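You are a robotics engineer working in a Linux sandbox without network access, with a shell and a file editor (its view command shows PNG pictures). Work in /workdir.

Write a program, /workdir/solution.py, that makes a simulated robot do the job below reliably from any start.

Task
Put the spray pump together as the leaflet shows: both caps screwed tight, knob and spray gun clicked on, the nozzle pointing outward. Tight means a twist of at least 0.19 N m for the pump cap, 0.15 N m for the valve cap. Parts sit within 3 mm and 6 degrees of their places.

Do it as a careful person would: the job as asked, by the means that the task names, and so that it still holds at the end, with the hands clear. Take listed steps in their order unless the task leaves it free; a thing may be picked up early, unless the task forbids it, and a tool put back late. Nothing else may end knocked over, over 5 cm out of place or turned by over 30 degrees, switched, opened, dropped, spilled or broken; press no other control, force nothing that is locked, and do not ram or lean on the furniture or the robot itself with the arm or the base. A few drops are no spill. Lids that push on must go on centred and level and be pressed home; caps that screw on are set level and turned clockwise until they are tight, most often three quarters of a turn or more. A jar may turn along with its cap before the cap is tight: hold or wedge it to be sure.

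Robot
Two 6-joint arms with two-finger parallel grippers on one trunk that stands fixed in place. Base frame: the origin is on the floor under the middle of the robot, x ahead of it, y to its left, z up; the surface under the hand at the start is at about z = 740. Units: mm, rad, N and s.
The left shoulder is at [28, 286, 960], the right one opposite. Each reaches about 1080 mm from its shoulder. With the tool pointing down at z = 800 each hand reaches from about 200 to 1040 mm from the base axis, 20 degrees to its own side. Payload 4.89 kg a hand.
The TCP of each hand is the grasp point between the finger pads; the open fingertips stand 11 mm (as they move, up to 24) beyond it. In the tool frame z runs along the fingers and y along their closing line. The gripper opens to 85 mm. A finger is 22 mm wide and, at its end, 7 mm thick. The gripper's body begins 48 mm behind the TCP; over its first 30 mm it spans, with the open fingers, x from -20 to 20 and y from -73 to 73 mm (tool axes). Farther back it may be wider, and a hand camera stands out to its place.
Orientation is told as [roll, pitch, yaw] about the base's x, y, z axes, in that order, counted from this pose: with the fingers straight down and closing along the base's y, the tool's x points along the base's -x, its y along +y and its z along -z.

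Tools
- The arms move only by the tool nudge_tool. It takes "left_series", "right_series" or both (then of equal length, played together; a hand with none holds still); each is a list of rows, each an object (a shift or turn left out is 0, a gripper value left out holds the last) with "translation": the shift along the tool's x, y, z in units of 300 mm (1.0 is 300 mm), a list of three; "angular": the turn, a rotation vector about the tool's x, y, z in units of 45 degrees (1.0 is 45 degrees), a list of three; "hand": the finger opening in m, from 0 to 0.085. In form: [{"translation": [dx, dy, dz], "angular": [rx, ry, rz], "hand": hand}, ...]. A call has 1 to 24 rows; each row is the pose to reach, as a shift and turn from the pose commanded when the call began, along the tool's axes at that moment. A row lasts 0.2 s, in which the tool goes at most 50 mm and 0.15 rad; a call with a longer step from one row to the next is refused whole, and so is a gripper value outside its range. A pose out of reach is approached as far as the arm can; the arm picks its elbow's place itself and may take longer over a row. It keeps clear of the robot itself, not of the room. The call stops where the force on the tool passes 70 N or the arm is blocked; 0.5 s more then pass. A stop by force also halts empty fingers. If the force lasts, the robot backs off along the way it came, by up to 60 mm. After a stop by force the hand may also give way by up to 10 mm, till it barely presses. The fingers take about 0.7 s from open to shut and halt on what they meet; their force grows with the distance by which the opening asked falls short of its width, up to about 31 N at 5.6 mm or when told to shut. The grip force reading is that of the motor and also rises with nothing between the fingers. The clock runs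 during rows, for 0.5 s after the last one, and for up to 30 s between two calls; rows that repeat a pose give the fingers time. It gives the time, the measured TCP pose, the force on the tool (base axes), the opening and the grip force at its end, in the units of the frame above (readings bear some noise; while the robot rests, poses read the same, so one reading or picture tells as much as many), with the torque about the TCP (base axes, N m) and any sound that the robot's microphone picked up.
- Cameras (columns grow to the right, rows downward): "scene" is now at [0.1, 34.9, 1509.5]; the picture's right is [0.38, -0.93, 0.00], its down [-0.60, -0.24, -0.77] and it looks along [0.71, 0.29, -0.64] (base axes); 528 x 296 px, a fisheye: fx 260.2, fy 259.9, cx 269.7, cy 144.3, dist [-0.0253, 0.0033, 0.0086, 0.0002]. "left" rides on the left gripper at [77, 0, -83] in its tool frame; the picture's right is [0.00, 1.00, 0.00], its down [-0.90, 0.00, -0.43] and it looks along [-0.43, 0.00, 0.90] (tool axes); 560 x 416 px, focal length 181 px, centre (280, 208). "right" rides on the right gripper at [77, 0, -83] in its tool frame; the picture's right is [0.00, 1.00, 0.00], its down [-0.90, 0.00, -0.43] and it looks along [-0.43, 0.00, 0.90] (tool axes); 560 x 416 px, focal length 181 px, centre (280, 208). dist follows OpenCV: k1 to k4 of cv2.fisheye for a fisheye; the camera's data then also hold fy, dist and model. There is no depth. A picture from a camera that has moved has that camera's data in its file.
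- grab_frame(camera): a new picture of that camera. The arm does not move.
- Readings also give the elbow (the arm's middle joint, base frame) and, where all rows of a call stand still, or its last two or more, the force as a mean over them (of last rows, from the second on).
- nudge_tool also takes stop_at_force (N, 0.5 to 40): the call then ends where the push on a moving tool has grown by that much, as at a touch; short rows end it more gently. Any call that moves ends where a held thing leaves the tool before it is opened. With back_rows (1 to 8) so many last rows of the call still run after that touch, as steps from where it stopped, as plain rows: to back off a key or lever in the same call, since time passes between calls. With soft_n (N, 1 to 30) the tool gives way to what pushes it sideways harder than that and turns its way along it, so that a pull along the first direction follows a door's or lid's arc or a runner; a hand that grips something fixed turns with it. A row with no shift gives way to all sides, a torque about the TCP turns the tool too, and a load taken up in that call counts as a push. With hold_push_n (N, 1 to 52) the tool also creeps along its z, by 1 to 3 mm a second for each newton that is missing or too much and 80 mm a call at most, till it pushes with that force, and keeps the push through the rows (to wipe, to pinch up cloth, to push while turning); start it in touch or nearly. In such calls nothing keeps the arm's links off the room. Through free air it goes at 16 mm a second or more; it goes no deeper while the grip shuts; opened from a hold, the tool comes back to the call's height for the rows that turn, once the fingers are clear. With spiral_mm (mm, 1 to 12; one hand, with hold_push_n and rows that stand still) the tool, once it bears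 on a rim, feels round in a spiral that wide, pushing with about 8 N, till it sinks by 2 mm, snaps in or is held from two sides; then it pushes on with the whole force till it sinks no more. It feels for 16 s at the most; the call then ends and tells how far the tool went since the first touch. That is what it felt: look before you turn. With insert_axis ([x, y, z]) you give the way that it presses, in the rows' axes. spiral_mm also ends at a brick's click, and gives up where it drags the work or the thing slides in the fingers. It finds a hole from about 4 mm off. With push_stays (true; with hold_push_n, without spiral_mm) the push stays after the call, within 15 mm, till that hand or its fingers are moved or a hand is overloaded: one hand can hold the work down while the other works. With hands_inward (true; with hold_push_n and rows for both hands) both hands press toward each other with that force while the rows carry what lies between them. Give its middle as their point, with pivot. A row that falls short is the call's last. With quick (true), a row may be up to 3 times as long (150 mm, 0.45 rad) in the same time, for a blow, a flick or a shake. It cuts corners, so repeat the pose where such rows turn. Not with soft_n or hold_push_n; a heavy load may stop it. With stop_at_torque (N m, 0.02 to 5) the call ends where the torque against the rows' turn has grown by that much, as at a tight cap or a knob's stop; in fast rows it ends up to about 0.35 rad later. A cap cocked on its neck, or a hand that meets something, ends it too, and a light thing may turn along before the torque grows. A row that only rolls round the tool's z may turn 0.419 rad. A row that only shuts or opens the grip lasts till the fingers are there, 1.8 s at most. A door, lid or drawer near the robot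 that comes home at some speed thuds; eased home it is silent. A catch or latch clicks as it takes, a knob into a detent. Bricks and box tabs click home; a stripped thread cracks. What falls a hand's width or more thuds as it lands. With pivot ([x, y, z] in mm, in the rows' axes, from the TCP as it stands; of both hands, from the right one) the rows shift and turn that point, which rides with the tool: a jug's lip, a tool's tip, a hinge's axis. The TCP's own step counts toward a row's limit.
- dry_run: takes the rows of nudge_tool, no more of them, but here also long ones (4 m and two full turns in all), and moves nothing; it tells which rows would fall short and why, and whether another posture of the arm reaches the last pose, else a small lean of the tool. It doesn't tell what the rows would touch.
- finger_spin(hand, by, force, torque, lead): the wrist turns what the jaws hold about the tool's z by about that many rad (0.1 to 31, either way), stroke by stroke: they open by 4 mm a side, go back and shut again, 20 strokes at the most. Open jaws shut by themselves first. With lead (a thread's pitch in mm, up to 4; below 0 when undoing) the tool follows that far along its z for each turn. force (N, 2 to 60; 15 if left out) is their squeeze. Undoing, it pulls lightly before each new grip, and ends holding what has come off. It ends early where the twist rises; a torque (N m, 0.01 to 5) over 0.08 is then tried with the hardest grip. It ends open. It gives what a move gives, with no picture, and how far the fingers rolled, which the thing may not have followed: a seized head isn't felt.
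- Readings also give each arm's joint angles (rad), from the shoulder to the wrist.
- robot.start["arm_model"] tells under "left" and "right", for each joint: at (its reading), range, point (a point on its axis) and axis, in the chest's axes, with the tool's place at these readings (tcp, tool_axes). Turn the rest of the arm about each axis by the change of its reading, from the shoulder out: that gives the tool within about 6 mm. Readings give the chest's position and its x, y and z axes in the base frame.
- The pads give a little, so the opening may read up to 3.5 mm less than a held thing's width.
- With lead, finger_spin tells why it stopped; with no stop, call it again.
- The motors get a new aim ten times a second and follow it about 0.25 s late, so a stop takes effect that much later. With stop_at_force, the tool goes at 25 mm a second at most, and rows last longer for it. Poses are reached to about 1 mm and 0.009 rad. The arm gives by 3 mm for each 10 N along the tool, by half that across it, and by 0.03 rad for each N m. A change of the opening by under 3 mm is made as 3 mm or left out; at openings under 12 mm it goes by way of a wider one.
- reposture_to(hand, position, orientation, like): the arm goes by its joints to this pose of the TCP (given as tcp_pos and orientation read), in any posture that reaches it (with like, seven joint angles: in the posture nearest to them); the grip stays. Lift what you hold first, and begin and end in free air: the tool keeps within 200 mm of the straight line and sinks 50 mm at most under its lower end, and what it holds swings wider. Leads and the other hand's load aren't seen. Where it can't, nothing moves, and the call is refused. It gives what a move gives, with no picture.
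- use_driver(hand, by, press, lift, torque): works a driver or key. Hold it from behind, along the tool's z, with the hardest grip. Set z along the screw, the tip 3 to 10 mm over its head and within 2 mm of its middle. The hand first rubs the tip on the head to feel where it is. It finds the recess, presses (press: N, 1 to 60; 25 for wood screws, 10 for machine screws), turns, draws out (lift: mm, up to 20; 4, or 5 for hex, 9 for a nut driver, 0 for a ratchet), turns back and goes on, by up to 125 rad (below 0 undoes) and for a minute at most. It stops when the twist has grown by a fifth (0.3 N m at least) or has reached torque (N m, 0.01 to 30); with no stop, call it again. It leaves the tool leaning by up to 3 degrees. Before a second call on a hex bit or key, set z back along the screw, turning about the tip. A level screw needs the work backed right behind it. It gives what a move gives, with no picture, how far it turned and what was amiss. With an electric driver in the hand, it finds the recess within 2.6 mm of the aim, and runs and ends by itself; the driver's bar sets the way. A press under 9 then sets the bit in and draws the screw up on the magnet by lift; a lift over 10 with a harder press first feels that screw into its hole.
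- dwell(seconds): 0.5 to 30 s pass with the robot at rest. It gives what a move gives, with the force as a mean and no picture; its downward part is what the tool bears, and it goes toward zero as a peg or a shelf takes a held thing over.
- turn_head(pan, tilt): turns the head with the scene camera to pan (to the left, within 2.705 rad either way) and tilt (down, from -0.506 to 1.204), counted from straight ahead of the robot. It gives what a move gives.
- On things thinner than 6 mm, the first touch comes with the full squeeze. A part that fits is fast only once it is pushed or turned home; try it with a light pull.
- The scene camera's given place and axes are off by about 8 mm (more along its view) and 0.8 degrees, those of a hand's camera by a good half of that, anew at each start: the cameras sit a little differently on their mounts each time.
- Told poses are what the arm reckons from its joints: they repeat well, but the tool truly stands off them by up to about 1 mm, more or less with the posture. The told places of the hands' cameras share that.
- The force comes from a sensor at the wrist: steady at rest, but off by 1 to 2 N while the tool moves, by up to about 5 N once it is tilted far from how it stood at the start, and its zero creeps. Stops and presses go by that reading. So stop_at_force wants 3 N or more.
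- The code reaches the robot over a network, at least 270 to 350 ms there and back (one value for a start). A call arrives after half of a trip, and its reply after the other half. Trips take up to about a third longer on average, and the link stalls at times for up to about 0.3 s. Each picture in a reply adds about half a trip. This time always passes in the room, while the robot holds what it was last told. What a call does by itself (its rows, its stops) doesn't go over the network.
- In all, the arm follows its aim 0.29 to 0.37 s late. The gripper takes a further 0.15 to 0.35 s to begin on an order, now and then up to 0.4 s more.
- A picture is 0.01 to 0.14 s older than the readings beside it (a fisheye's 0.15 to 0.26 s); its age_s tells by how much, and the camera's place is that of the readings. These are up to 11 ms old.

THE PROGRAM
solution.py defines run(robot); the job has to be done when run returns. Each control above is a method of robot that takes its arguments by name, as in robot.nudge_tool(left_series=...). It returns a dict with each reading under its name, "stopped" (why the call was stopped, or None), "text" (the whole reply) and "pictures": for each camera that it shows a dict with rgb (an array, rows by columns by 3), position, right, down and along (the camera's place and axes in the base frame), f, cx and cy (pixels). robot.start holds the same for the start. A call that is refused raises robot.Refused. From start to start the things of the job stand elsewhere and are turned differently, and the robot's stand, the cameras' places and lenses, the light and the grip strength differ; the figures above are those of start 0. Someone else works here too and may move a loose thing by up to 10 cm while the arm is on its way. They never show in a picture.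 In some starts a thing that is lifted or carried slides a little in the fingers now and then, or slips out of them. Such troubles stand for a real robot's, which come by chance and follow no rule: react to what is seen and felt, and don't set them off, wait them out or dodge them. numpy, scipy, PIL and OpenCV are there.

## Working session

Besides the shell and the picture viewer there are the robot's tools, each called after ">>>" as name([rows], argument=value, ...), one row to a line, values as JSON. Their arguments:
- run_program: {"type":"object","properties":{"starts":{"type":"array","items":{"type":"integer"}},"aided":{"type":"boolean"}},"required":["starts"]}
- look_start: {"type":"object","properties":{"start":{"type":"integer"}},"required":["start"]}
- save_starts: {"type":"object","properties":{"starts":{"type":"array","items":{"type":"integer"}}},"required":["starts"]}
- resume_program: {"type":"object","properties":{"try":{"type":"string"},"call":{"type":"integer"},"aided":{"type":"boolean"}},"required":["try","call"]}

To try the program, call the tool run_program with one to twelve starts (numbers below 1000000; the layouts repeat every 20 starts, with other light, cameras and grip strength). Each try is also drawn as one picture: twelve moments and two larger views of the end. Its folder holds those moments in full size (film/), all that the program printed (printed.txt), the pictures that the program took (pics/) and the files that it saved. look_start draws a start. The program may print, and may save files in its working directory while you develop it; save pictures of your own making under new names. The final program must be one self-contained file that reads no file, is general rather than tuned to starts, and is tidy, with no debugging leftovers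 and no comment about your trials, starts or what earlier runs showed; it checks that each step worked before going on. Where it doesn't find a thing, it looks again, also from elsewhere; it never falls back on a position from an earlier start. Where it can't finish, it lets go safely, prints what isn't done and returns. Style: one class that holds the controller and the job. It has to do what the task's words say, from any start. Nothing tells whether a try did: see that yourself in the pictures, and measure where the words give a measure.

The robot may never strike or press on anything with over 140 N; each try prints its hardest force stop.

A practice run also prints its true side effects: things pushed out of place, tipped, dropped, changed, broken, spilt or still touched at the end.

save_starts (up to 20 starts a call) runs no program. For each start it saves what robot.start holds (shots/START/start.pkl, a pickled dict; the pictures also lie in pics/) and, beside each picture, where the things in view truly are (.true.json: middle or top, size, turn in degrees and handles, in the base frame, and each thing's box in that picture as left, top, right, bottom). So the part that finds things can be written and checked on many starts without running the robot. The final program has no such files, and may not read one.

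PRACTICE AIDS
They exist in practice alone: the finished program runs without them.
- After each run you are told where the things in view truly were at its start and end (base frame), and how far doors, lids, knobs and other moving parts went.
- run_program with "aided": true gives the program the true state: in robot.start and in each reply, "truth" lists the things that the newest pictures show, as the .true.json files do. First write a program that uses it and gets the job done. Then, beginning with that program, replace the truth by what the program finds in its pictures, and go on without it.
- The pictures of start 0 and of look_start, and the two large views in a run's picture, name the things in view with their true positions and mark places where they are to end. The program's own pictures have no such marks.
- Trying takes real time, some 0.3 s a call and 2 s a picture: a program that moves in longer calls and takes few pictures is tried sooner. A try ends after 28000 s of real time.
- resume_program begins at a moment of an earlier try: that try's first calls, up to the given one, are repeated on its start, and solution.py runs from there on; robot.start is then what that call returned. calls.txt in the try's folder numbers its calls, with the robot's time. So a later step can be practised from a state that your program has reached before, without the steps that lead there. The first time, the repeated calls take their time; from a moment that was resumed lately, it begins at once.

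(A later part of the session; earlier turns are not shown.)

```bash
cd /workdir; cat src/30_tank.py src/40_parts.py
```

```text
    # ---------------------------------------------------------------- finding the tank, calibrating the cameras

    def spot_tank(self, view):
        """Rough pose of the white tank on the brown board, and how well the picture agrees with it."""
        top = np.mgrid[-42:43:14, -84:85:14].reshape(2, -1).T
        top = top[np.hypot(*top.T) > 30]
        ring = np.mgrid[-200:161:20, -410:411:20].reshape(2, -1).T
        ring = ring[(np.abs(ring) > (110, 150)).any(1)]
        on_board = ((ring > BOARD[0]) & (ring < BOARD[1])).all(1)
        keep = ~on_board | (np.arange(len(ring)) % 2 == 0)
        points = np.vstack([np.c_[top, np.full(len(top), TANK_HEIGHT)], np.c_[ring, np.zeros(len(ring))][keep]])
        expected = np.r_[np.ones(len(top)), np.where(on_board, 0, 0.6)[keep]]
        blue = cv2.GaussianBlur(view.log[..., 2], (0, 0), 1.5)
        pixels = np.mgrid[:blue.shape[0], :blue.shape[1]][::-1].reshape(2, -1).T
        free = np.isinf(self.obstruction(view, self.rays(view, pixels), tank=False)).reshape(blue.shape)
        free = np.pad(free[1:-1, 1:-1], 1).astype(np.float32)
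        best = (-1.0, np.array([600.0, 0.0]), 0.0)
        for span, step, swing, turn in ((360, 15, 42, 6), (18, 3, 6, 1.5)):
            _, middle, heading = best
            spots = middle + np.mgrid[-span:span + 1:step, -span:span + 1:step].reshape(2, -1).T
            spots = np.c_[spots, np.full(len(spots), TABLE_HEIGHT + BOARD_THICKNESS)]
            for yaw in heading + np.arange(-swing, swing + 0.1, turn):
                pixels = self.project(view, spots[:, None] + points @ self.turn(Z, yaw).T)
                w, value = self.sample(free, pixels), self.sample(blue, pixels)
                count = w.sum(1, keepdims=True) + 1e-6
                a = value - (w * value).sum(1, keepdims=True) / count
                b = expected - (w * expected).sum(1, keepdims=True) / count
                merit = (w * a * b).sum(1) / np.sqrt((w * a * a).sum(1) * (w * b * b).sum(1) + 1e-6)
                merit *= np.minimum(count[:, 0] / len(points) / 0.7, 1)
                if merit.max() > best[0]:
                    best = (float(merit.max()), spots[merit.argmax(), :2], yaw)
        return self.frame((*best[1], TABLE_HEIGHT + BOARD_THICKNESS), self.turn(Z, best[2])), best[0]

    def fit_camera(self, views, tank, height_spread):
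        """Fits a hand camera's mount and the tank's pose to views of the necks; returns the support."""
        hand = views[0].hand
        base_mount = self.mount[hand]
        spread = np.array([8, 8, 10, 0.8, 0.8, 0.8, 20, 20, height_spread, 4], float)

        def posed(x):
            return (base_mount @ self.frame(x[:3], self.turn(x[3:6], 1)),
                    self.frame(tank[:3, 3] + x[6:9], self.turn(Z, x[9]) @ tank[:3, :3]))

        x, support = np.zeros(10), 0.0
        for search, reach in ((28, 3), (10, 3), (0, 3), (0, 2), (0, 1.5), (0, 1.2), (0, 1.2)):
            self.mount[hand], self.tank = posed(x)
            necks, matches = self.fixtures(NECKS, self.tank), []
            for view in views:
                view.camera = view.told @ self.mount[hand]
                shift = self.edge_shift(view, necks[:1] if search > 10 else necks, search) if search else 0
                matches.append(self.match(Record(**{**vars(view), "centre": view.centre + shift}),
                                          necks[:1] if search > 10 else necks, (), reach))
            matches = [(v, m) for v, m in zip(views, matches) if m]
            if not matches:
                return 0.0
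            own = [self.local(self.tank, m.points) for _, m in matches]
            weights = np.concatenate([m.weight for _, m in matches])
            support = float(np.mean(weights * (np.abs(np.concatenate([m.offset for _, m in matches])) < 0.75)))

            def residuals(x):
                mount, pose = posed(x)
                return np.concatenate([((self.project(v, self.place(pose, p), v.told @ mount) - m.targets)
                                        * m.normals).sum(1) for (v, m), p in zip(matches, own)])

            x = self.solve(residuals, weights * EDGE_WEIGHT, x, spread, 20 if search else reach / 2.2)
        self.mount[hand], self.tank = posed(x)
        for view in views:
            view.camera = view.told @ self.mount[hand]
        return support

    def calibrate(self, hand):
        """Finds the tank, learns how the hand's camera sits, and feels the neck's rim for the true height."""
        side = SIDE[hand]
        for spot in ((550, 60 * side), (680, 160 * side), (470, -60 * side)):
            self.go(hand, self.upright_tool((*spot, TABLE_HEIGHT + 380)), 85)
            tank, merit = self.spot_tank(self.look(hand))
            if merit < 0.5:
                continue
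            views, self.mount[hand] = [], np.eye(4)
            for offset, yaw in (((5, 0, 258), 0), ((45, 50 * side, 198), 0), ((5, 0, 198), 90 * side),
                                ((5, 0, 198), 0), ((5, 0, 198), -90 * side)):
                self.go(hand, self.upright_tool(self.place(tank, offset), yaw))
                views.append(self.look(hand))
            if self.fit_camera(views, tank, 3) < 0.3:
                continue
            rise = self.feel_rise(hand, self.place(self.tank, NECK_HEIGHT * Z), 38, 0)
            self.go(hand, self.shifted(self.tool[hand], 60 * Z), 85)
            self.mount[hand] = np.eye(4)
            if rise > -10 and self.fit_camera(views, self.shifted(self.tank, rise * Z), 0.01) > 0.3:
                self.balance_white(views)
                return views[0]
        raise RuntimeError("the tank was not found")

    def find_leaflet(self, views):
        """Lays the grid of the leaflet's panels on the dark lines that the views show behind the board."""
        grid = np.array([(0, y, z) for y in range(-195, 200, 15) for z in (13, 101, 189)]
                        + [(0, y, z) for y in (-201, -100, 0, 100, 201) for z in range(20, 190, 12)], float)
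        lines = [np.minimum(cv2.morphologyEx(view.log.mean(2), cv2.MORPH_BLACKHAT, np.ones((5, 5))), 0.1)
                 for view in views]
        best = (-1.0, np.array([205.0, 0, -BOARD_THICKNESS]), 0.0)
        for depth, width, step, swing, turn in ((75, 150, 3, 22, 1.5), (4, 4, 1, 1.5, 0.5)):
            _, middle, heading = best
            spots = middle + np.mgrid[-depth:depth + 1:step, -width:width + 1:step, :1].reshape(3, -1).T
            for yaw in heading + np.arange(-swing, swing + 0.1, turn):
                points = spots[:, None] + grid @ (self.turn(Z, yaw) @ self.turn(Y, LEAFLET_LEAN)).T
                points = self.place(self.tank, points)
                merit = sum(self.sample(line, self.project(v, points)).mean(1) for v, line in zip(views, lines))
                if merit.max() > best[0]:
                    best = (float(merit.max()), spots[merit.argmax()], yaw)
        self.leaflet = self.tank @ self.frame(best[1], self.turn(Z, best[2]) @ self.turn(Y, LEAFLET_LEAN))

    def fixed_solids(self, tank):
        """The necks and the parts that are fitted to them."""
        return self.fixtures(NECKS, tank) + [s for n, own in self.fitted.items() for s in self.solids(n, tank @ own)]

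    def follow_tank(self, views, others=()):
        """The tank has play between its blocks: fits its place anew to what is seen on top of it."""
        tank, support = self.fit(self.fixed_solids, self.tank, views, (1.5, 1.5, 0, 0, 0, 1), others=others,
                                 reaches=(2.5, 1.5, 1.2))
        if support > 0.3:
            self.tank = tank
    # ---------------------------------------------------------------- finding the parts

    def balance_white(self, views):
        spots = self.place(self.tank, [(x, y, TANK_HEIGHT) for x in (-34, 34) for y in (-55, -35, 35, 55)])
        samples = []
        for view in views:
            pixels = self.project(view, spots)
            seen = self.in_picture(view, pixels) & np.isinf(self.obstruction(view, self.rays(view, pixels), tank=False))
            samples.append(self.sample(cv2.blur(view.rgb, (5, 5)), pixels[None])[0][seen])
        self.white[views[0].hand] = np.log(np.mean(np.vstack(samples), 0) + 6)

    def coarse_rays(self, view):
        """Rays through the middles of the picture's 2 x 2 blocks, and the shape of that grid."""
        pixels = np.moveaxis(np.mgrid[:view.rgb.shape[0]:2, :view.rgb.shape[1]:2][::-1], 0, -1) + 0.5
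        return self.rays(view, pixels.reshape(-1, 2)), pixels.shape[:2]

    def shades(self, view):
        """How much each pixel looks like each material, from 0 to 1."""
        if view.shades is None:
            log = np.log(cv2.GaussianBlur(view.rgb, (0, 0), 0.7) + 6) - self.white[view.hand]
            redness, yellowness, light = log[..., 0] - log[..., 1], log[..., 1] - log[..., 2], log.mean(2)
            pixels = np.moveaxis(np.mgrid[:light.shape[0], :light.shape[1]][::-1], 0, -1)
            ground = self.local(self.tank, self.on_plane(view, pixels, self.tank[2, 3]))[..., :2]
            on_board = ((ground > BOARD[0] + 6) & (ground < BOARD[1] - 6)).all(-1)

            def ramp(value, low, high):
                return np.clip((value - low) / (high - low), 0, 1).astype(np.float32)

            warmth = redness + yellowness
            cool = ramp(warmth, 0.25, 0.12)
            neutral = np.where(on_board, cool, ramp(cv2.blur(warmth, (3, 3)), 0.04, 0))
            dark = np.maximum(cool * ramp(light, -0.55, -0.85), ramp(light, -1.7, -2.1))
            golden = ramp(redness, 0.8, 0.6)
            grey, brass = np.maximum(neutral, dark), golden * ramp(yellowness, 0.2, 0.4)
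            glint = ramp(cv2.morphologyEx(view.log.mean(2), cv2.MORPH_TOPHAT, np.ones((15, 15))), 0.25, 0.5)
            view.shades = {"red": ramp(redness, 0.4, 0.7), "yellow": golden * ramp(yellowness, 0.35, 0.55),
                           "white": neutral * ramp(light, -1.4, -0.9), "blue": ramp(warmth, -0.1, -0.35),
                           "grey": grey, "brass": brass, "steel": np.maximum(grey, glint * (1 - brass))}
        return view.shades

    def likeness(self, view, solids, others, slack=0, shades=None):
        """How well the colours of solids fill their outline and end there, at the best shift within slack pixels."""
        shades, eye = shades or self.shades(view), view.camera[:3, 3]
        rims = self.project(view, self.skin(solids, 200))
        low, high = np.maximum(rims.min(0) - 7, -60), np.minimum(rims.max(0) + 7, np.add(view.rgb.shape[1::-1], 60))
        if (high - low).min() < 12:
            return Record(score=0.0, shift=np.zeros(2), weight=0.0, share=0.0)
        step = max(1.0, np.sqrt(np.prod(high - low) / 1600))
        (columns, rows), spare = ((high - low) / step).astype(int) + 1, int(np.ceil(slack / step))
        window = low + step * np.moveaxis(np.mgrid[-spare:rows + spare, -spare:columns + spare][::-1], 0, -1)
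        pixels = window[spare:spare + rows, spare:spare + columns]
        rays = self.rays(view, pixels.reshape(-1, 2))
        depth, material = (a.reshape(rows, columns) for a in self.cast(solids, eye, rays))
        cover = np.where(self.in_picture(view, pixels, 0), self.obstruction(view, rays, others).reshape(rows, -1), 0)
        body = np.isfinite(depth)
        seen = body & (cover > depth) & (material != "any")
        if seen.sum() < 8:
            return Record(score=0.0, shift=np.zeros(2), weight=0.0, share=0.0)
        gaps = {m: cv2.distanceTransform(np.uint8(material != m), cv2.DIST_L2, 3) * step for m in set(material[seen])}
        gap = cv2.distanceTransform(np.uint8(~body), cv2.DIST_L2, 3) * step
        ground = self.local(self.tank, self.on_plane(view, pixels, self.tank[2, 3]))[..., :2]
        on_table = ((ground > BOARD[0] - (45, 120)) & (ground < BOARD[1] + (45, 120))).all(-1)
        ring = (gap > 1.6) & (gap < 3.6 + step) & np.isinf(cover) & on_table
        total = 0
        for m, to_material in gaps.items():
            kernel = (seen & (material == m)) / seen.sum() - (ring & (to_material <= gap)) / (ring.sum() + 10)
            total += cv2.matchTemplate(self.sample(shades[m], window), np.float32(kernel), cv2.TM_CCORR)
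        _, score, _, best = cv2.minMaxLoc(total)
        share = seen.sum() / body.sum()
        return Record(score=score, shift=(np.array(best) - spare) * step, share=share,
                      weight=share * np.sqrt(seen.sum()) * step)

    def agreement(self, name, pose, views, others, slack=1):
        """Mean likeness over views, and the largest share of the part that one of them shows."""
        found = [self.likeness(view, self.solids(name, pose), others, slack) for view in views]
        return (sum(f.score * f.weight for f in found) / (sum(f.weight for f in found) + 0.5),
                max(f.share for f in found))

    def surroundings(self, name=None):
        """Everything of known place but the named part."""
        return (self.fixtures(HOLDERS, self.tank) + self.fixed_solids(self.tank)
                + [s for n, pose in self.loose.items() if n != name for s in self.solids(n, pose)])

    def seat(self, name):
        """Where a part belongs; the spray gun's nozzle points away from the pump."""
        part = PARTS[name]
        return self.tank @ self.frame((*NECKS[part.neck], part.seat), self.turn(Z, -90))

    def ground(self, points):
        """Height of the table or the board under points."""
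        xy = self.local(self.tank, points)[..., :2]
        return self.tank[2, 3] - BOARD_THICKNESS * ~((xy > BOARD[0]) & (xy < BOARD[1])).all(-1)

    def rest_on_ray(self, name, rotation, view, pixel, level):
        """A part so turned, with its middle seen at a pixel, at rest on the ground (level 0) or on the tank."""
        skin = (self.skin(self.solids(name, np.eye(4)), 8) - PARTS[name].length / 2 * Z) @ rotation.T
        height = self.tank[2, 3] + level - skin[:, 2].min()
        for _ in range(0 if level else 2):
            height = (self.ground(self.on_plane(view, pixel, height) + skin) - skin[:, 2]).max()
        return self.frame(self.on_plane(view, pixel, height) - rotation[:, 2] * PARTS[name].length / 2, rotation)

    def middle(self, name, pose):
        return self.place(pose, PARTS[name].length / 2 * Z)

    def attitudes(self, name):
        """Batches of rotations in which a part may rest, the likeliest first."""
        def batch(tilts, step, spin=0):
            return [self.turn(Z, heading) @ self.turn(X, tilt) @ self.turn(Z, spin)
                    for tilt in tilts for heading in range(0, 360, step)]

        if name == "spray gun":
            return [batch([90], 15, -12) + batch([90], 15, 192), batch([0], 15)]
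        lying = batch([PARTS[name].lying], 15 if PARTS[name].length < 99 else 8)
        return [batch([0, 180], 360), lying, batch([15, 30], 45) + batch([60, 120, 155], 30)]

    def blobs(self, name, view, others):
        """Patches of a part's colours that nothing known explains, and the shades with known things blanked."""
        rays, grid = self.coarse_rays(view)
        eye, size = view.camera[:3, 3], view.rgb.shape[1::-1]

        def clear_of(distances):
            return 1 - cv2.dilate(cv2.resize(np.float32(np.isfinite(distances).reshape(grid)), size), np.ones((3, 3)))

        free = clear_of(self.obstruction(view, rays, others, tank=False))
        off_tank = clear_of(self.cast_boxes(self.tank, self.tank_boxes(5) + self.block_boxes(), eye, rays))
        shades = {m: shade * free * (1 if m in ("red", "yellow") else off_tank)
                  for m, shade in self.shades(view).items()}
        own = np.max([shades[m] for m in PARTS[name].colours], 0)
        patches = cv2.morphologyEx(np.uint8(own > 0.5), cv2.MORPH_CLOSE, np.ones((3, 3)))
        _, _, stats, centres = cv2.connectedComponentsWithStats(patches)
        found = []
        for (_, _, width, height, count), pixel in zip(stats[1:], centres[1:]):
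            spot = self.on_plane(view, pixel, self.tank[2, 3] + min(PARTS[name].length / 2, 30))
            ratio = count * (np.linalg.norm(spot - eye) / view.f) ** 2 / PARTS[name].area
            xy = self.local(self.tank, spot)[:2]
            if 0.12 < ratio < 8 and count > 8 and ((xy > SEARCH_AREA[0]) & (xy < SEARCH_AREA[1])).all():
                found.append(Record(view=view, shades=shades, pixel=pixel, slack=min(max(width, height) / 2, 45) + 3,
                                    rank=abs(np.log(ratio)) + np.linalg.norm(spot - eye) / 300))
        return found

    def search(self, name, views, thorough, last=None):
        """The pose in which a part best explains the views, with its merit; last is where it was before."""
        part, others = PARTS[name], self.surroundings(name)
        guesses = [] if last is None else [last, self.flipped(name, last)]
        if hasattr(part, "holder"):
            guesses.append(self.tank @ self.frame((*HOLDERS[part.holder], 0)))
        if name == self.next_part():
            guesses.append(self.shifted(self.seat(name), (part.touch - part.seat) * Z * (name != "gasket")))
        best, blobs = Record(pose=None, merit=0.0), None
        for rotations in [None] + self.attitudes(name)[:None if thorough else 1]:
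            if rotations:
                if blobs is None:
                    blobs = sorted((b for v in views for b in self.blobs(name, v, others)), key=lambda b: b.rank)[:8]
                guesses = [pose for blob in blobs for pose in self.guesses(name, blob, rotations, others)]
            guesses.sort(key=lambda p: self.oddness(name, p) - self.agreement(name, p, views, others, 2)[0])
            for pose in guesses[:4]:
                found = self.refine(name, pose, views, others)
                best = found if found.merit > best.merit + 0.01 else best
            if best.merit > (CERTAIN if thorough else SURE):
                break
        if thorough and best.merit > 0:
            found = self.refine(name, self.flipped(name, best.pose), views, others)
            best = found if found.merit > best.merit + 0.03 else best
        return best

    def flipped(self, name, pose):
        """A pose turned end for end."""
        return self.swung(pose, self.turn(pose[:3, 0] if abs(pose[2, 2]) > 0.5 else Z, 180), self.middle(name, pose))

    def hollowness(self, name, pose, views):
        """How well a cap's ends agree with a pose, from -1 to 1: the open one is dark within its rim."""
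        if not hasattr(PARTS[name], "tight"):
            return 0.0
        around = np.linspace(0, 2 * np.pi, 24, endpoint=False)
        circle, bore, votes = np.c_[np.cos(around), np.sin(around), 0 * around], OUTLINES[name][2][0], []
        for view, (height, facing) in product(views, ((0, -1), (PARTS[name].length, 1))):
            eye = self.local(pose, view.camera[:3, 3]) - height * Z
            rings = self.project(view, self.place(pose, [r * circle + height * Z for r in (bore + 1.4, bore - 3)]))
            if facing * self.unit(eye)[2] > 0.45 and self.in_picture(view, rings).all():
                rim, within = self.sample(view.log, rings).mean(2)
                votes.append(-facing * np.clip((np.median(rim - within) - 0.25) / 0.15, -1, 1))
        return float(np.mean(votes)) if votes else 0.0

    def oddness(self, name, pose):
        """How unlikely it is, from 0 to 1, that a part has come to rest in a pose."""
        points, middle = self.skin(self.solids(name, pose), 6), self.middle(name, pose)
        xy = self.local(self.tank, middle)[:2]
        if not ((xy > SEARCH_AREA[0]) & (xy < SEARCH_AREA[1])).all():
            return 1.0
        off_seat = middle - self.middle(name, self.seat(name))
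        if name in self.felt and np.linalg.norm(off_seat) < 12 and off_seat[2] < abs(self.felt[name]) - 4:
            return 1.0
        known = [s for n, own in self.loose.items() if n != name and self.is_known(n) for s in self.solids(n, own)]
        if self.within(known, points).mean() > 0.2:
            return 1.0
        odd = 0.08 * sum(n == name and np.linalg.norm(spot - middle) < 25 for n, spot in self.misses)
        tilt = self.angle(pose[:3, 2], Z)
        if tilt < 3 or tilt > 177 or abs(tilt - PARTS[name].lying) < 7:
            return odd + (0.0 if tilt < 3 or name == "spray gun" else 0.05)
        propped = np.ptp(self.ground(points)) > 0 or cKDTree(self.scenery(name)).query(points)[0].min() < 5
        return odd + (0.1 if propped else 0.3)

    def guesses(self, name, blob, rotations, others):
        """The few poses among the rotations that best explain one blob."""
        view, rated = blob.view, []
        over = self.local(self.tank, self.on_plane(view, blob.pixel, self.tank[2, 3] + NECK_HEIGHT))[:2]
        for level, rotation in product((0, TANK_HEIGHT, NECK_HEIGHT) if (abs(over) < TANK_HALF).all() else (0,), rotations):
            pose = self.rest_on_ray(name, rotation, view, blob.pixel, level)
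            found = self.likeness(view, self.solids(name, pose), others, blob.slack, blob.shades)
            rated.append((found.score * min(found.share / 0.4, 1), rotation, blob.pixel + found.shift, level))
        poses = []
        for score, rotation, pixel, level in sorted(rated, key=lambda r: -r[0])[:3]:
            if score > 0.3:
                pose = self.rest_on_ray(name, rotation, view, pixel, level)
                pixel = pixel + self.likeness(view, self.solids(name, pose), others, 5).shift
                poses.append(self.rest_on_ray(name, rotation, view, pixel, level))
        return poses

    def best_views(self, name, pose, views, others):
        """The three views that show the most of a part."""
        shown = [(self.likeness(view, self.solids(name, pose), others), view) for view in views]
        return [view for seen, view in sorted(shown, key=lambda s: -s[0].weight)[:3] if seen.share > 0.15]

    def refine(self, name, pose, views, others):
        """Fits a resting part to the edges in the views, and rates the result by edges and colours."""
        views = self.best_views(name, pose, views, others)
        if not views:
            return Record(pose=pose, merit=0.0, colour=0.0, support=0.0, views=[])
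        axis = pose[:3, 2]
        across = X if abs(axis[2]) > 0.99 else self.unit(np.cross(Z, axis))
        if abs(axis[2]) > 0.998:
            sway = 1.5 if name == "suction tube" else 0
            spread = (8, 8, 0.3, sway, sway, 10)
        elif abs(axis[2]) < 0.2:
            spread = (8, 8, 1.5, 3, 8, 10)
        else:
            spread = (8, 8, 3, 8, 8, 10)
        pose, support = self.fit(lambda p: self.solids(name, p), pose, views, spread,
                                 np.array([across, np.cross(Z, across), Z]).T, self.middle(name, pose), others)
        colour, share = self.agreement(name, pose, views, others, 0)
        weight = getattr(PARTS[name], "by_colour", 0.5)
        merit = (max(colour, 0) ** weight * support ** (1 - weight) * min(share / 0.7, 1) - self.oddness(name, pose)
                 + 0.35 * min(self.hollowness(name, pose, views), 0))
        return Record(pose=pose, merit=merit, colour=colour, support=support, views=views)

    def next_part(self):
        return next((name for name in PARTS if name not in self.fitted), None)

    def has_left(self, name, views):
        """Whether views from near by show that a part is no longer where it was."""
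        pose, others = self.loose[name], self.surroundings(name)
        views = [view for view in views if np.linalg.norm((pose - view.tool)[:2, 3]) < 230]
        if not views:
            return False
        score, share = self.agreement(name, pose, views, others, 3)
        if share < 0.5 or score > 0.4:
            return False
        found = self.refine(name, pose, views, others)
        return found.colour < 0.15 or found.support < 0.5 or np.linalg.norm((found.pose - pose)[:3, 3]) > 6

    def review(self, views, wanted):
        """Checks the remembered places of parts against new views, and looks for those that are missing."""
        names = [n for n in SEARCH_ORDER if n not in self.fitted and not (self.held and self.held.name == n)]
        gone = {name for name in names if self.is_known(name) and self.has_left(name, views)}
        last = {name: self.loose.pop(name) for name in names if name in gone or name in self.doubtful}
        self.disturbed.update(last)
        for least in (SURE, FOUND):
            for name in (n for n in names if n not in self.loose):
                thorough = name in gone or name in wanted and (name in last or least == FOUND)
                found = self.search(name, views, thorough, last.get(name))
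                if found.merit > least:
                    self.loose[name], self.sightings[name] = found.pose, found.views
                    self.doubtful.discard(name)
        for name in set(last) - set(self.loose):
            self.loose[name] = last[name]
            self.doubtful.add(name)

    def look_from(self, hand, x, y):
        """A view from over a spot of the tank's frame, or from as near to it as the arm reaches."""
        tools = [self.upright_tool(self.place(self.tank, (x - back, y, 250))) for back in range(0, 200, 20)]
        self.travel(hand, next((tool for tool in tools if self.arm(hand, tool).reaches), self.parking(hand)), 85)
        return self.look(hand)

    def survey(self, wanted, views=()):
        """Looks over the board from more and more places until the wanted parts are found."""
        views = list(views)
        for spots in SURVEY_SPOTS:
            for hand in sorted(HANDS, key=lambda h: h != self.active_hand()):
                self.park(OTHER[hand])
                views += [self.look_from(hand, x, y * SIDE[hand]) for x, y in spots]
            if self.leaflet is None:
                self.find_leaflet(views)
            self.review(views, wanted)
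            if all(self.is_known(name) for name in wanted):
                return
            views = []

    def is_known(self, name):
        return name in self.loose and name not in self.doubtful

    def distrust(self, name):
        """Has a part looked for again, with less faith in the place where it was thought to be."""
        self.doubtful.add(name)
        self.misses.append((name, self.middle(name, self.loose[name])))
```

```bash
cd /workdir; cat src/50_motion.py; cat dev.py; cat lint.py; cat lg.sh
```

```text
    # ---------------------------------------------------------------- moving

    def call(self, control, **arguments):
        reply = getattr(self.robot, control)(**arguments)
        self.readings.update(reply)
        self.tool = {hand: self.read_tool(hand) for hand in HANDS}
        self.clicked |= any(line.startswith("heard") and ("snap" in line or "click" in line)
                            for line in reply["text"].splitlines())
        return reply

    def read_tool(self, hand):
        axes = Rotation.from_euler("xyz", self.readings[f"{hand}_orientation"]).as_matrix()
        return self.frame(self.readings[f"{hand}_tcp_pos"], axes @ FINGERS_DOWN)

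    def opening(self, hand):
        return self.readings[f"{hand}_grip_width"]

    def nudge(self, hand, rows, **options):
        return self.call("nudge_tool", **{f"{hand}_series": rows}, **options)

    def set_opening(self, hand, opening):
        self.nudge(hand, [{"hand": min(opening, 85) / 1000}])

    def arm(self, hand, tool):
        """The arm's posture at a tool pose: the tool's lean (a rotation vector) and yaw, the wrist's twist,
        the middles of the wrist's three housings, and whether the arm reaches that far."""
        axis = tool[:3, 2]
        lean = self.unit(np.cross(-Z, axis)) * self.angle(-Z, axis)
        upright = self.turn(-lean, 1) @ tool[:3, :3]
        shoulder, wrist = np.array([60, 420 * SIDE[hand], 960]), tool[:3, 3] - 242 * axis
        x, y, _ = wrist - shoulder
        pan = np.degrees(np.arctan2(y, x) + SIDE[hand] * np.arcsin(min(134 / np.hypot(x, y), 1)))
        twist = (np.degrees(np.arctan2(-upright[0, 1], upright[1, 1])) - pan + 180) % 360 - 180
        normal = self.turn(Z, pan) @ Y
        housing = wrist + 100 * self.unit(np.cross(normal, axis))
        forearm = housing + 127 * SIDE[hand] * normal
        return Record(lean=lean, yaw=pan + twist, twist=twist, housings=np.array([wrist, housing, forearm]),
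                      reaches=170 < np.linalg.norm(forearm - shoulder) < 795 and abs(twist) < 160)

    def path(self, hand, start, goal, stride, swing=7.5):
        """Poses along a straight move; the wrist turns the way that keeps it within its range."""
        a, b = self.arm(hand, start), self.arm(hand, goal)
        turning = np.hypot(np.linalg.norm(b.lean - a.lean), b.yaw - a.yaw) * (1 + np.linalg.norm([a.lean, b.lean]) / 400)
        count = int(max(np.linalg.norm((goal - start)[:3, 3]) / stride, turning / swing)) + 1
        return [self.frame(start[:3, 3] + u * (goal - start)[:3, 3],
                           self.turn(a.lean + u * (b.lean - a.lean), 1) @ self.turn(Z, a.yaw + u * (b.yaw - a.yaw))
                           @ FINGERS_DOWN) for u in np.r_[np.arange(1, count), count - 0.3, count] / count]

    def move(self, hand, goal, stride=45, opening=None, rest=0, **options):
        """Moves in a straight line and tells why it stopped short, if it did."""
        start = self.tool[hand]
        poses = self.path(hand, start, goal, stride) + [goal] * rest
        for leg in np.array_split(np.array(poses), (len(poses) - 1) // 23 + 1):
            steps = np.linalg.inv(start) @ leg
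            rows = [{"translation": (step[:3, 3] / 300).tolist(),
                     "angular": (Rotation.from_matrix(step[:3, :3]).as_rotvec(degrees=True) / 45).tolist()}
                    for step in steps]
            if opening is not None and abs(min(opening, 85) - self.opening(hand)) > 1:
                rows[0]["hand"] = min(opening, 85) / 1000
            stopped, start = self.nudge(hand, rows, **options)["stopped"], leg[-1]
            self.check_held()
            if stopped:
                return stopped
        return None

    def go(self, hand, goal, opening=None, stride=45):
        """A move through free air that has to arrive; a hand that carries something goes gently."""
        if self.held and self.held.hand == hand:
            stride = min(stride, CARRY_STRIDE)
        for _ in range(3):
            stopped = self.move(hand, goal, stride, opening)
            if stopped and "held thing" not in stopped:
                break
            error = np.linalg.inv(goal) @ self.tool[hand]
            if np.linalg.norm(error[:3, 3]) < 4 and Rotation.from_matrix(error[:3, :3]).magnitude() < 0.04:
                return
        raise RuntimeError(f"the {hand} hand did not get where it was sent")

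    def feel(self, hand, goal, force=5, stride=5):
        """A slow move that ends at a touch; tells whether there was one."""
        stopped = self.move(hand, goal, stride, stop_at_force=force)
        if stopped and "held thing" in stopped:
            stopped = self.move(hand, goal, stride, stop_at_force=force)
        return bool(stopped)

    def aim(self, hand, goal, point):
        """Brings a point that rides with the tool (given in its axes) exactly to where the goal has it."""
        for _ in range(3):
            self.move(hand, goal, 12, rest=2)
            if np.linalg.norm((self.place(goal, point) - self.place(self.tool[hand], point))[:2]) < 0.35:
                return

    def press(self, hand, force, **options):
        """Pushes straight down with a force, then takes the load off; returns the tool's pose under load."""
        self.nudge(hand, [{}] * 4, hold_push_n=force, insert_axis=(-self.tool[hand][2, :3]).tolist(), **options)
        self.check_held()
        loaded, push = self.tool[hand], self.readings[f"{hand}_wrist_force"][2]
        self.move(hand, self.shifted(loaded, 0.48 * max(push - 2, 0) * Z), 6)
        return loaded

    def feel_rise(self, hand, spot, opening, yaw):
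        """How far a level face stands above a spot, felt with the fingertips; -12 where they meet nothing."""
        level = self.upright_tool(spot + self.fingertip(opening) * Z, yaw)
        self.go(hand, self.shifted(level, 35 * Z), opening)
        self.go(hand, self.shifted(level, 16 * Z), opening, 8)
        self.feel(hand, self.shifted(level, -12 * Z), 4, 2.5)
        return self.tool[hand][2, 3] - level[2, 3]

    def check_held(self):
        if self.held and self.opening(self.held.hand) < max(self.held.width - 5, 0.45 * self.held.width):
            self.loose[self.held.name] = self.fallen_pose()
            self.doubtful.add(self.held.name)
            self.held = None
            raise RuntimeError("it slipped out of the fingers")

    def fallen_pose(self):
        x, y, _ = self.place(self.tool[self.held.hand], self.held.pose[:3, 3])
        return self.frame((x, y, self.tank[2, 3]))

    # ---------------------------------------------------------------- keeping clear

    def scenery(self, name=None):
        """Points on everything that stands on the table, the named part apart."""
        points = [self.box_skin(self.tank, self.tank_boxes(1) + self.block_boxes(), 6),
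                  self.skin(self.surroundings(name), 5)]
        if self.leaflet is not None:
            points.append(self.box_skin(self.leaflet, LEAFLET_BOX, 13))
        return np.vstack(points)

    def obstacles(self, hand, name=None):
        """Points on everything that a hand may not touch: the scenery and the other hand."""
        other = self.box_skin(self.tool[OTHER[hand]], self.hand_boxes(self.opening(OTHER[hand])), 9)
        return np.vstack([self.scenery(name), other])

    def gap(self, tool, boxes, points):
        """The least distance, up to 25, between boxes that ride with the tool and points."""
        points = self.local(tool, points)
        points = points[((points > boxes[:, 0].min(0) - 25) & (points < boxes[:, 1].max(0) + 25)).all(1)]
        outside = np.maximum(np.maximum(boxes[:, :1] - points, points - boxes[:, 1:]), 0)
        return float(np.sqrt((outside ** 2).sum(2).min(initial=625)))

    def room(self, hand, tool, boxes, points):
        """The room that is left around the hand and the wrist."""
        low = points[points[:, 2] < self.tank[2, 3] + 262]
        wrist = min(np.linalg.norm(low - housing, axis=1).min() for housing in self.arm(hand, tool).housings) - 62
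        return min(self.gap(tool, boxes, points), wrist)

    def clearance(self, hand, tool, boxes, points):
        """The room at a pose; below zero where the arm does not reach it."""
        return self.room(hand, tool, boxes, points) if self.arm(hand, tool).reaches else -1.0

    def lowest(self, tool, boxes):
        """Height of the lowest corner of boxes that ride with the tool."""
        return tool[2, 3] + (boxes * tool[2, :3]).min(1).sum(1).min()

    def bulk(self, hand, opening=None):
        """Boxes around the hand and what it carries."""
        boxes = np.vstack([self.hand_boxes(w) for w in {self.opening(hand), min(opening or self.opening(hand), 85)}])
        if self.held and self.held.hand == hand:
            skin = self.skin(self.solids(self.held.name, self.held.pose), 200)
            boxes = np.vstack([boxes, [(skin.min(0), skin.max(0))]])
        return boxes

    def raised(self, tool, boxes, height):
        """A pose lifted, where needed, until its lowest point is that high over the board."""
        return self.shifted(tool, max(self.tank[2, 3] + height - self.lowest(tool, boxes), 0) * Z)

    def crossing(self, hand, start, goal, boxes, points):
        """Two poses, lifted so high that the way between them is clear; what is carried stays as low as it can."""
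        least = CARRY_HEIGHT if self.held and self.held.hand == hand else CLEAR_HEIGHT
        for height in range(least, 330, 15):
            up, over = self.raised(start, boxes, height), self.raised(goal, boxes, height)
            margin = np.clip(self.room(hand, up, boxes, points) - 1, 4, 12)
            if all(self.lowest(pose, boxes) > self.tank[2, 3] + least - 8 and self.room(hand, pose, boxes, points) > margin
                   for pose in [up] + self.path(hand, up, over, 20, 10)):
                break
        return up, over

    def travel(self, hand, goal, opening=None, down=True):
        """Up, across over everything, and down."""
        start = self.tool[hand]
        up, over = self.crossing(hand, start, goal, self.bulk(hand, opening), self.obstacles(hand))
        if up[2, 3] > start[2, 3] + 3:
            self.go(hand, up, stride=30)
        if over[2, 3] < goal[2, 3] + 3:
            self.go(hand, goal, opening)
        else:
            self.go(hand, over, opening)
            if down:
                self.go(hand, goal, opening, 25)

    def parking(self, hand):
        return self.upright_tool(self.place(self.tank, (-40, 400 * SIDE[hand], 340)))

    def park(self, hand):
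        if np.linalg.norm((self.tool[hand] - self.parking(hand))[:3, 3]) > 30:
            self.travel(hand, self.parking(hand), 85)

    def active_hand(self):
        return max(HANDS, key=lambda hand: np.linalg.norm((self.tool[hand] - self.parking(hand))[:3, 3]))

import pickle, traceback, time, os
np.set_printoptions(precision=1, suppress=True, linewidth=170)
TN={'relief valve':'relief valve','valve cap':'valve cap','gasket':'neck gasket','barrel':'pump barrel','piston':'pump piston','pump cap':'pump cap','knob':'pump knob','suction tube':'suction tube','spray gun':'spray gun'}
LOG=open('log.txt','w',buffering=1); _print=print
def log(*a): _print(*a,file=LOG)
def print(*a): log('PRINT',*a); _print(*a)
class Spy:
    def __init__(s,r): s.r=r; s.start=r.start; s.Refused=r.Refused; s.T={}; s.n=0; s.clock=r.start['clock']; s.up(r.start)
    def up(s,r):
        for t in r.get('truth') or []: s.T[t['name']]=t
        s.clock=r.get('clock',s.clock)
    def __getattr__(s,k):
        def f(**a):
            s.n+=1
            try: r=getattr(s.r,k)(**a)
            except s.Refused as e: log('  REFUSED',s.n,k,e); raise
            s.up(r); st=r.get('stopped')
            if st and 'changed by as much' not in st: log('  !!',s.n,s.clock,st[:160])
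            for l in r['text'].split('\n'):
                if l.startswith('heard') or 'short' in l or 'spiral' in l or 'rolled' in l or 'first touch' in l: log('  !!',s.n,s.clock,l[:200])
            return r
        return f
class Dev(PumpAssembly):
    def err(s,n,pose):
        t=s.robot.T.get(TN[n])
        if t is None or pose is None: return ''
        c=s.place(pose,[18.5,0,30.5]) if n=='spray gun' else s.middle(n,pose)
        return f"err {c-t['centre']} tilt {s.angle(pose[:3,2],Z):.1f}/{t['tilt']}"+(f" yaw {np.degrees(np.arctan2(pose[1,0],pose[0,0])):.1f}/{t['yaw']}" if n=='spray gun' else '')
    def say(s,*a): log(f'[{s.robot.n} {s.robot.clock:.0f}s]',*a)
    def state(s): return {k:v for k,v in vars(s).items() if k not in('robot','readings','setbacks','sightings')}
    def look(s,hand):
        v=super().look(hand); who=traceback.extract_stack()[-2].name
        pickle.dump(({**vars(v),'rgb':v.rgb.astype(np.uint8),'log':None},s.state(),dict(s.robot.T)),open(f'{s.robot.n:04d}_{who}.pkl','wb')); return v
    def calibrate(s,h):
        v=super().calibrate(h); t=s.robot.T.get('pump tank')
        s.say('cal',h,s.tank[:3,3]-(np.r_[t['centre'][:2],752] if t else 0),'yaw %.2f'%np.degrees(np.arctan2(s.tank[1,0],s.tank[0,0])),s.mount[h][:3,3]); return v
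    def search(s,n,views,th,last=None):
        t=time.process_time(); b=super().search(n,views,th,last)
        s.say(' search',n,len(views),'merit %.2f'%b.merit,'%.2f %.2f'%(b.colour,b.support) if b.pose is not None else 'NONE',s.local(s.tank,b.pose[:3,3]) if b.pose is not None else '',s.err(n,b.pose),'%.1fs'%(time.process_time()-t)); return b
    def plan_grasp(s,n,sh):
        p=super().plan_grasp(n,sh)
        if p is None: s.say(' NOROOM',n); return p
        a=s.arm(p.hand,s.loose[n]@p.own); s.say(' plan',n,p.hand,p.grip.end,p.grip.lean,'yaw %.0f'%a.yaw,a.lean,'room %.1f'%p.room,'open',p.opening); return p
    def plan_shove(s,n,h):
        p=super().plan_shove(n,h); s.say(' SHOVE',n,s.local(s.tank,p.tool[:3,3]),p.way,'%.1f'%p.merit); return p
    def stands_still(s,n,p,v):
        r=super().stands_still(n,p,v)
        if not r: s.say(' REPLAN',n,len(v))
        return r
    def take(s,n,h,g,pose):
        super().take(n,h,g,pose); s.inhand=s.local(s.tool[h],s.robot.T[TN[n]]['centre']) if s.robot.T else None; s.say(' take',n,h,'w',s.opening(h),s.held.pose[:3,3],s.err(n,s.tool[h]@s.held.pose))
    def measure_held(s,v,*a):
        o=s.held.pose; b=super().measure_held(v,*a); v=v[-1]
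        if not s.robot.T: s.say(' held',s.held.name,'SLID' if b else '',(s.held.pose-o)[:3,3]); return b
        t=s.robot.T.get(TN[s.held.name]); now=s.local(v.tool,t['centre']); d=now-s.inhand; s.inhand=now
        s.say(' held',s.held.name,'SLID' if b else '','TRUESLIDE' if np.linalg.norm(d)>2.2 else '',d,'w',v.opening,'d',(s.held.pose-o)[:3,3],'%.1f'%s.angle(o[:3,2],s.held.pose[:3,2]),s.err(s.held.name,v.tool@s.held.pose)); return b
    def plan_handover(s):
        t=time.process_time(); p=super().plan_handover(); h=s.held.hand; a=s.arm(OTHER[h],p.pose@p.grip.tool); b=s.arm(h,p.pose@np.linalg.inv(s.held.pose))
        s.say(' handover',s.local(s.tank,p.pose[:3,3]),'cost %.1f'%p.cost,p.grip.lean,p.grip.tool[:3,3],'giver',b.lean,'%.0f'%b.twist,'taker',a.lean,'%.0f'%a.twist,'%.1fs'%(time.process_time()-t)); return p
    def feel(s,h,g,*a):
        r=super().feel(h,g,*a)
        if s.held and s.held.hand==h:
            t=s.robot.T.get(TN[s.held.name],{}); s.say(' feel',r,'foot',s.local(s.tank,(s.tool[h]@s.held.pose)[:3,3]),'F',s.readings[h+'_wrist_force'],t.get('foot_top_z'))
        elif r: s.say(' touch',(s.tool[h]-g)[:3,3],'F',s.readings[h+'_wrist_force'])
        return r
    def press(s,h,f,**k):
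        r=super().press(h,f,**k); s.say(' press',f,k,s.local(s.tank,(r@s.held.pose)[:3,3]) if s.held else '','F',s.readings[h+'_wrist_force']); return r
    def follow_tank(s,v,o=()):
        a=s.tank; super().follow_tank(v,o); s.q=(0,0); t=s.robot.T.get('pump tank'); s.say(' tank d',(s.tank-a)[:2,3],'err',s.tank[:2,3]-t['centre'][:2] if t else '','yaw %.1f'%np.degrees(np.arctan2(s.tank[1,0],s.tank[0,0])))
    def feel_rise(s,*a):
        r=super().feel_rise(*a); s.say(' rise %.1f'%r,s.next_part()); return r
    def tighten(s,*a):
        n=s.robot.n; r=super().tighten(*a); s.say(' TIGHT %.2f'%r,s.next_part(),s.robot.n-n-2); return r
    def nudge(s,h,rows,**k):
        if s.held and s.held.hand==h and getattr(s,'fuse',None) is not None and not k and 'translation' in rows[0]:
            if s.fuse<len(rows):
                rows=rows[:s.fuse+3]; rows[s.fuse]['hand']=min(s.opening(h)+25,85)/1000; s.fuse=None
                super().nudge(h,rows); s.say(' DROP',s.held.name,s.local(s.tank,(s.tool[h]@s.held.pose)[:3,3])); return super().nudge(h,[{'hand':0}])
            s.fuse-=len(rows)
        return super().nudge(h,rows,**k)
    def carry(s,goal):
        n=s.held.name; s.dropped=getattr(s,'dropped',set())
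        if n not in s.dropped and RNG.random()<DROP.get(n,0):
            d=np.linalg.norm((goal-s.tool[s.held.hand]@s.held.pose)[:3,3]); s.fuse=int(RNG.uniform(0,d/24+2))
        s.dropped.add(n)
        try: super().carry(goal)
        finally: s.fuse=None
    def toss(s,lo,hi):
        h,n=s.held.hand,s.held.name; s.park(OTHER[h]); boxes=s.bulk(h,s.opening(h)+25); pts=s.obstacles(h); best=None
        for _ in range(400):
            tilt=RNG.uniform(lo,hi); ax=(s.tool[h]@s.held.pose)[:3,2]; y=s.tool[h][:3,1]
            k=min(np.arange(-110,111,5),key=lambda a:abs(s.angle(s.turn(y,a)@ax,Z)-tilt)+0.05*abs(a)+RNG.random())
            t=s.frame((0,0,0),s.turn(Z,RNG.uniform(0,360))@s.turn(y,k)@s.tool[h][:3,:3])
            if s.angle(t[:3,2],-Z)>80: continue
            t=s.shifted(t,s.place(s.tank,(RNG.uniform(-60,90),SIDE[h]*RNG.uniform(130,320),0))-(t@s.held.pose)[:3,3])
            t=s.shifted(t,max(s.tank[2,3]+8-s.lowest(t,boxes),s.tank[2,3]+80-s.arm(h,t).housings[:,2].min())*Z)
            if abs(s.arm(h,t).twist)<110 and min(s.clearance(h,s.shifted(t,u*Z),boxes,pts) for u in (0,40,80,120))>15:
                c=(t@s.held.pose)[2,3]
                if best is None or c<best[0]: best=(c,t)
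                if RNG.random()<0.2: break
        if best is None: return
        s.travel(h,best[1]); p=s.tool[h]@s.held.pose; s.say(' TOSS',n,s.local(s.tank,p[:3,3]),'tilt %.0f'%s.angle(p[:3,2],Z))
        s.set_opening(h,s.opening(h)+25); s.loose[n]=p; s.doubtful.add(n); s.held=None; s.go(h,s.shifted(s.tool[h],120*Z)); raise RuntimeError('tossed')
    def insert(s):
        n=s.held.name; s.tossed=getattr(s,'tossed',set())
        if n not in s.tossed:
            s.tossed.add(n)
            if RNG.random()<TOSS.get(n,0): s.toss(60,90)
        super().insert()
    def hand_over(s):
        n=s.held.name; s.flips=getattr(s,'flips',set())
        if n not in s.flips:
            s.flips.add(n)
            if RNG.random()<FLIP.get(n,0): s.toss(155,180)
        super().hand_over()
    def set_down(s):
        s.say(' SETDOWN',s.held.name,s.held.end); super().set_down()
    def inspect(s,n):
        try: return super().inspect(n)
        finally: s.say(' inspect',n,s.local(s.tank,s.loose[n][:3,3]),s.err(n,s.loose[n]),s.robot.T.get(TN[n],{}).get('foot_top_z'),'%.2f %.2f'%(getattr(s,'q',(0,0))))
    def fit(s,*a,**k):
        r=super().fit(*a,**k); s.q=(max(r[1],getattr(s,'q',(0,0))[0]),0); return r
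    def agreement(s,*a,**k):
        r=super().agreement(*a,**k); s.q=(getattr(s,'q',(0,0))[0],r[0]); return r
    def has_left(s,n,v):
        r=super().has_left(n,v)
        if r: s.say(' GONE',n,s.err(n,s.loose[n]))
        return r
    def install(s,n):
        s.say('INSTALL',n); pickle.dump(s.state(),open(f'state_{s.robot.n:04d}.pkl','wb'))
        try: super().install(n)
        except Exception:
            log('   '+' < '.join(f'{f.name}:{f.lineno}' for f in traceback.extract_tb(__import__('sys').exc_info()[2])[::-1])); raise
DROP={}; TOSS={}; FLIP={}; SEED=0; STATE=None
def run(robot):
    global RNG
    RNG=np.random.default_rng(SEED+int(robot.start["pictures"]["left"]["rgb"].sum())%100000)
    j=Dev(Spy(robot))
    try:
        if STATE:
            vars(j).update({k:v for k,v in pickle.loads(STATE).items() if k not in('tool',)}); j.prepare=lambda:None
        j.assemble()
    except Exception: log(traceback.format_exc()); _print(traceback.format_exc()[-600:])
    j.say('END')
import ast,builtins,symtable,re,sys
src=open('/workdir/solution.py').read(); top=symtable.symtable(src,'s','exec')
known={s.get_name() for s in top.get_symbols() if s.is_assigned() or s.is_imported() or s.is_namespace()}|set(dir(builtins))|{'RNG'}
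def walk(t):
    for s in t.get_symbols():
        if s.is_global() and s.is_referenced() and s.get_name() not in known: print('UNDEFINED',s.get_name(),'in',t.get_name())
    for c in t.get_children(): walk(c)
walk(top)
tree=ast.parse(src); defs={}; attrs=set()
for n in ast.walk(tree):
    if isinstance(n,ast.ClassDef) and n.name=='PumpAssembly':
        cls=n
        for f in n.body:
            if isinstance(f,ast.FunctionDef):
                if f.name in defs: print('DUP',f.name)
                defs[f.name]=f
for n in ast.walk(cls):
    if isinstance(n,ast.Attribute) and isinstance(n.value,ast.Name) and n.value.id=='self' and isinstance(n.ctx,ast.Store): attrs.add(n.attr)
used=set()
for n in ast.walk(cls):
    if isinstance(n,ast.Attribute) and isinstance(n.value,ast.Name) and n.value.id=='self':
        used.add(n.attr)
        if n.attr not in defs and n.attr not in attrs: print('NO ATTR',n.attr,n.lineno)
    if isinstance(n,ast.Call) and isinstance(n.func,ast.Attribute) and isinstance(n.func.value,ast.Name) and n.func.value.id=='self' and n.func.attr in defs and not any(isinstance(a,ast.Starred) for a in n.args):
        f=defs[n.func.attr]; k=len(f.args.args)-(not f.decorator_list); need=k-len(f.args.defaults)
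        if len(n.args)+len(n.keywords)<need or (len(n.args)>k and not f.args.vararg): print('ARGS',n.func.attr,n.lineno)
print('unused:',set(defs)-used-{'__init__','assemble'})
if len(sys.argv)>1:
    for i,l in enumerate(src.split('\n')):
        if len(l)>120 and i<cls.end_lineno: print('LONG',i+1,len(l))
#!/bin/bash
# lg.sh run from to : compact log between call numbers
python3 - "$@" <<'PY'
import sys,re
run,a,b=sys.argv[1],int(sys.argv[2]),int(sys.argv[3]); skip=sys.argv[4] if len(sys.argv)>4 else 'tank d|INSTALL|rolled'
n=0
for l in open(f'/workdir/runs/{run}/log.txt'):
    m=re.match(r'\[(\d+) |  !! (\d+) ',l)
    if m: n=int(m[1] or m[2])
    if a<=n<=b and not re.search(skip,l) and not re.match(r'   \w+:\d+ <',l):
        l=re.sub(r'\[(\d+) \d+s\] +',r'\1 ',l); l=re.sub(r' +',' ',l).replace('[ ','[').replace(' ]',']').replace('relief ','').replace('suction ','').replace('spray ','')
        print(l.rstrip()[:150])
PY
```

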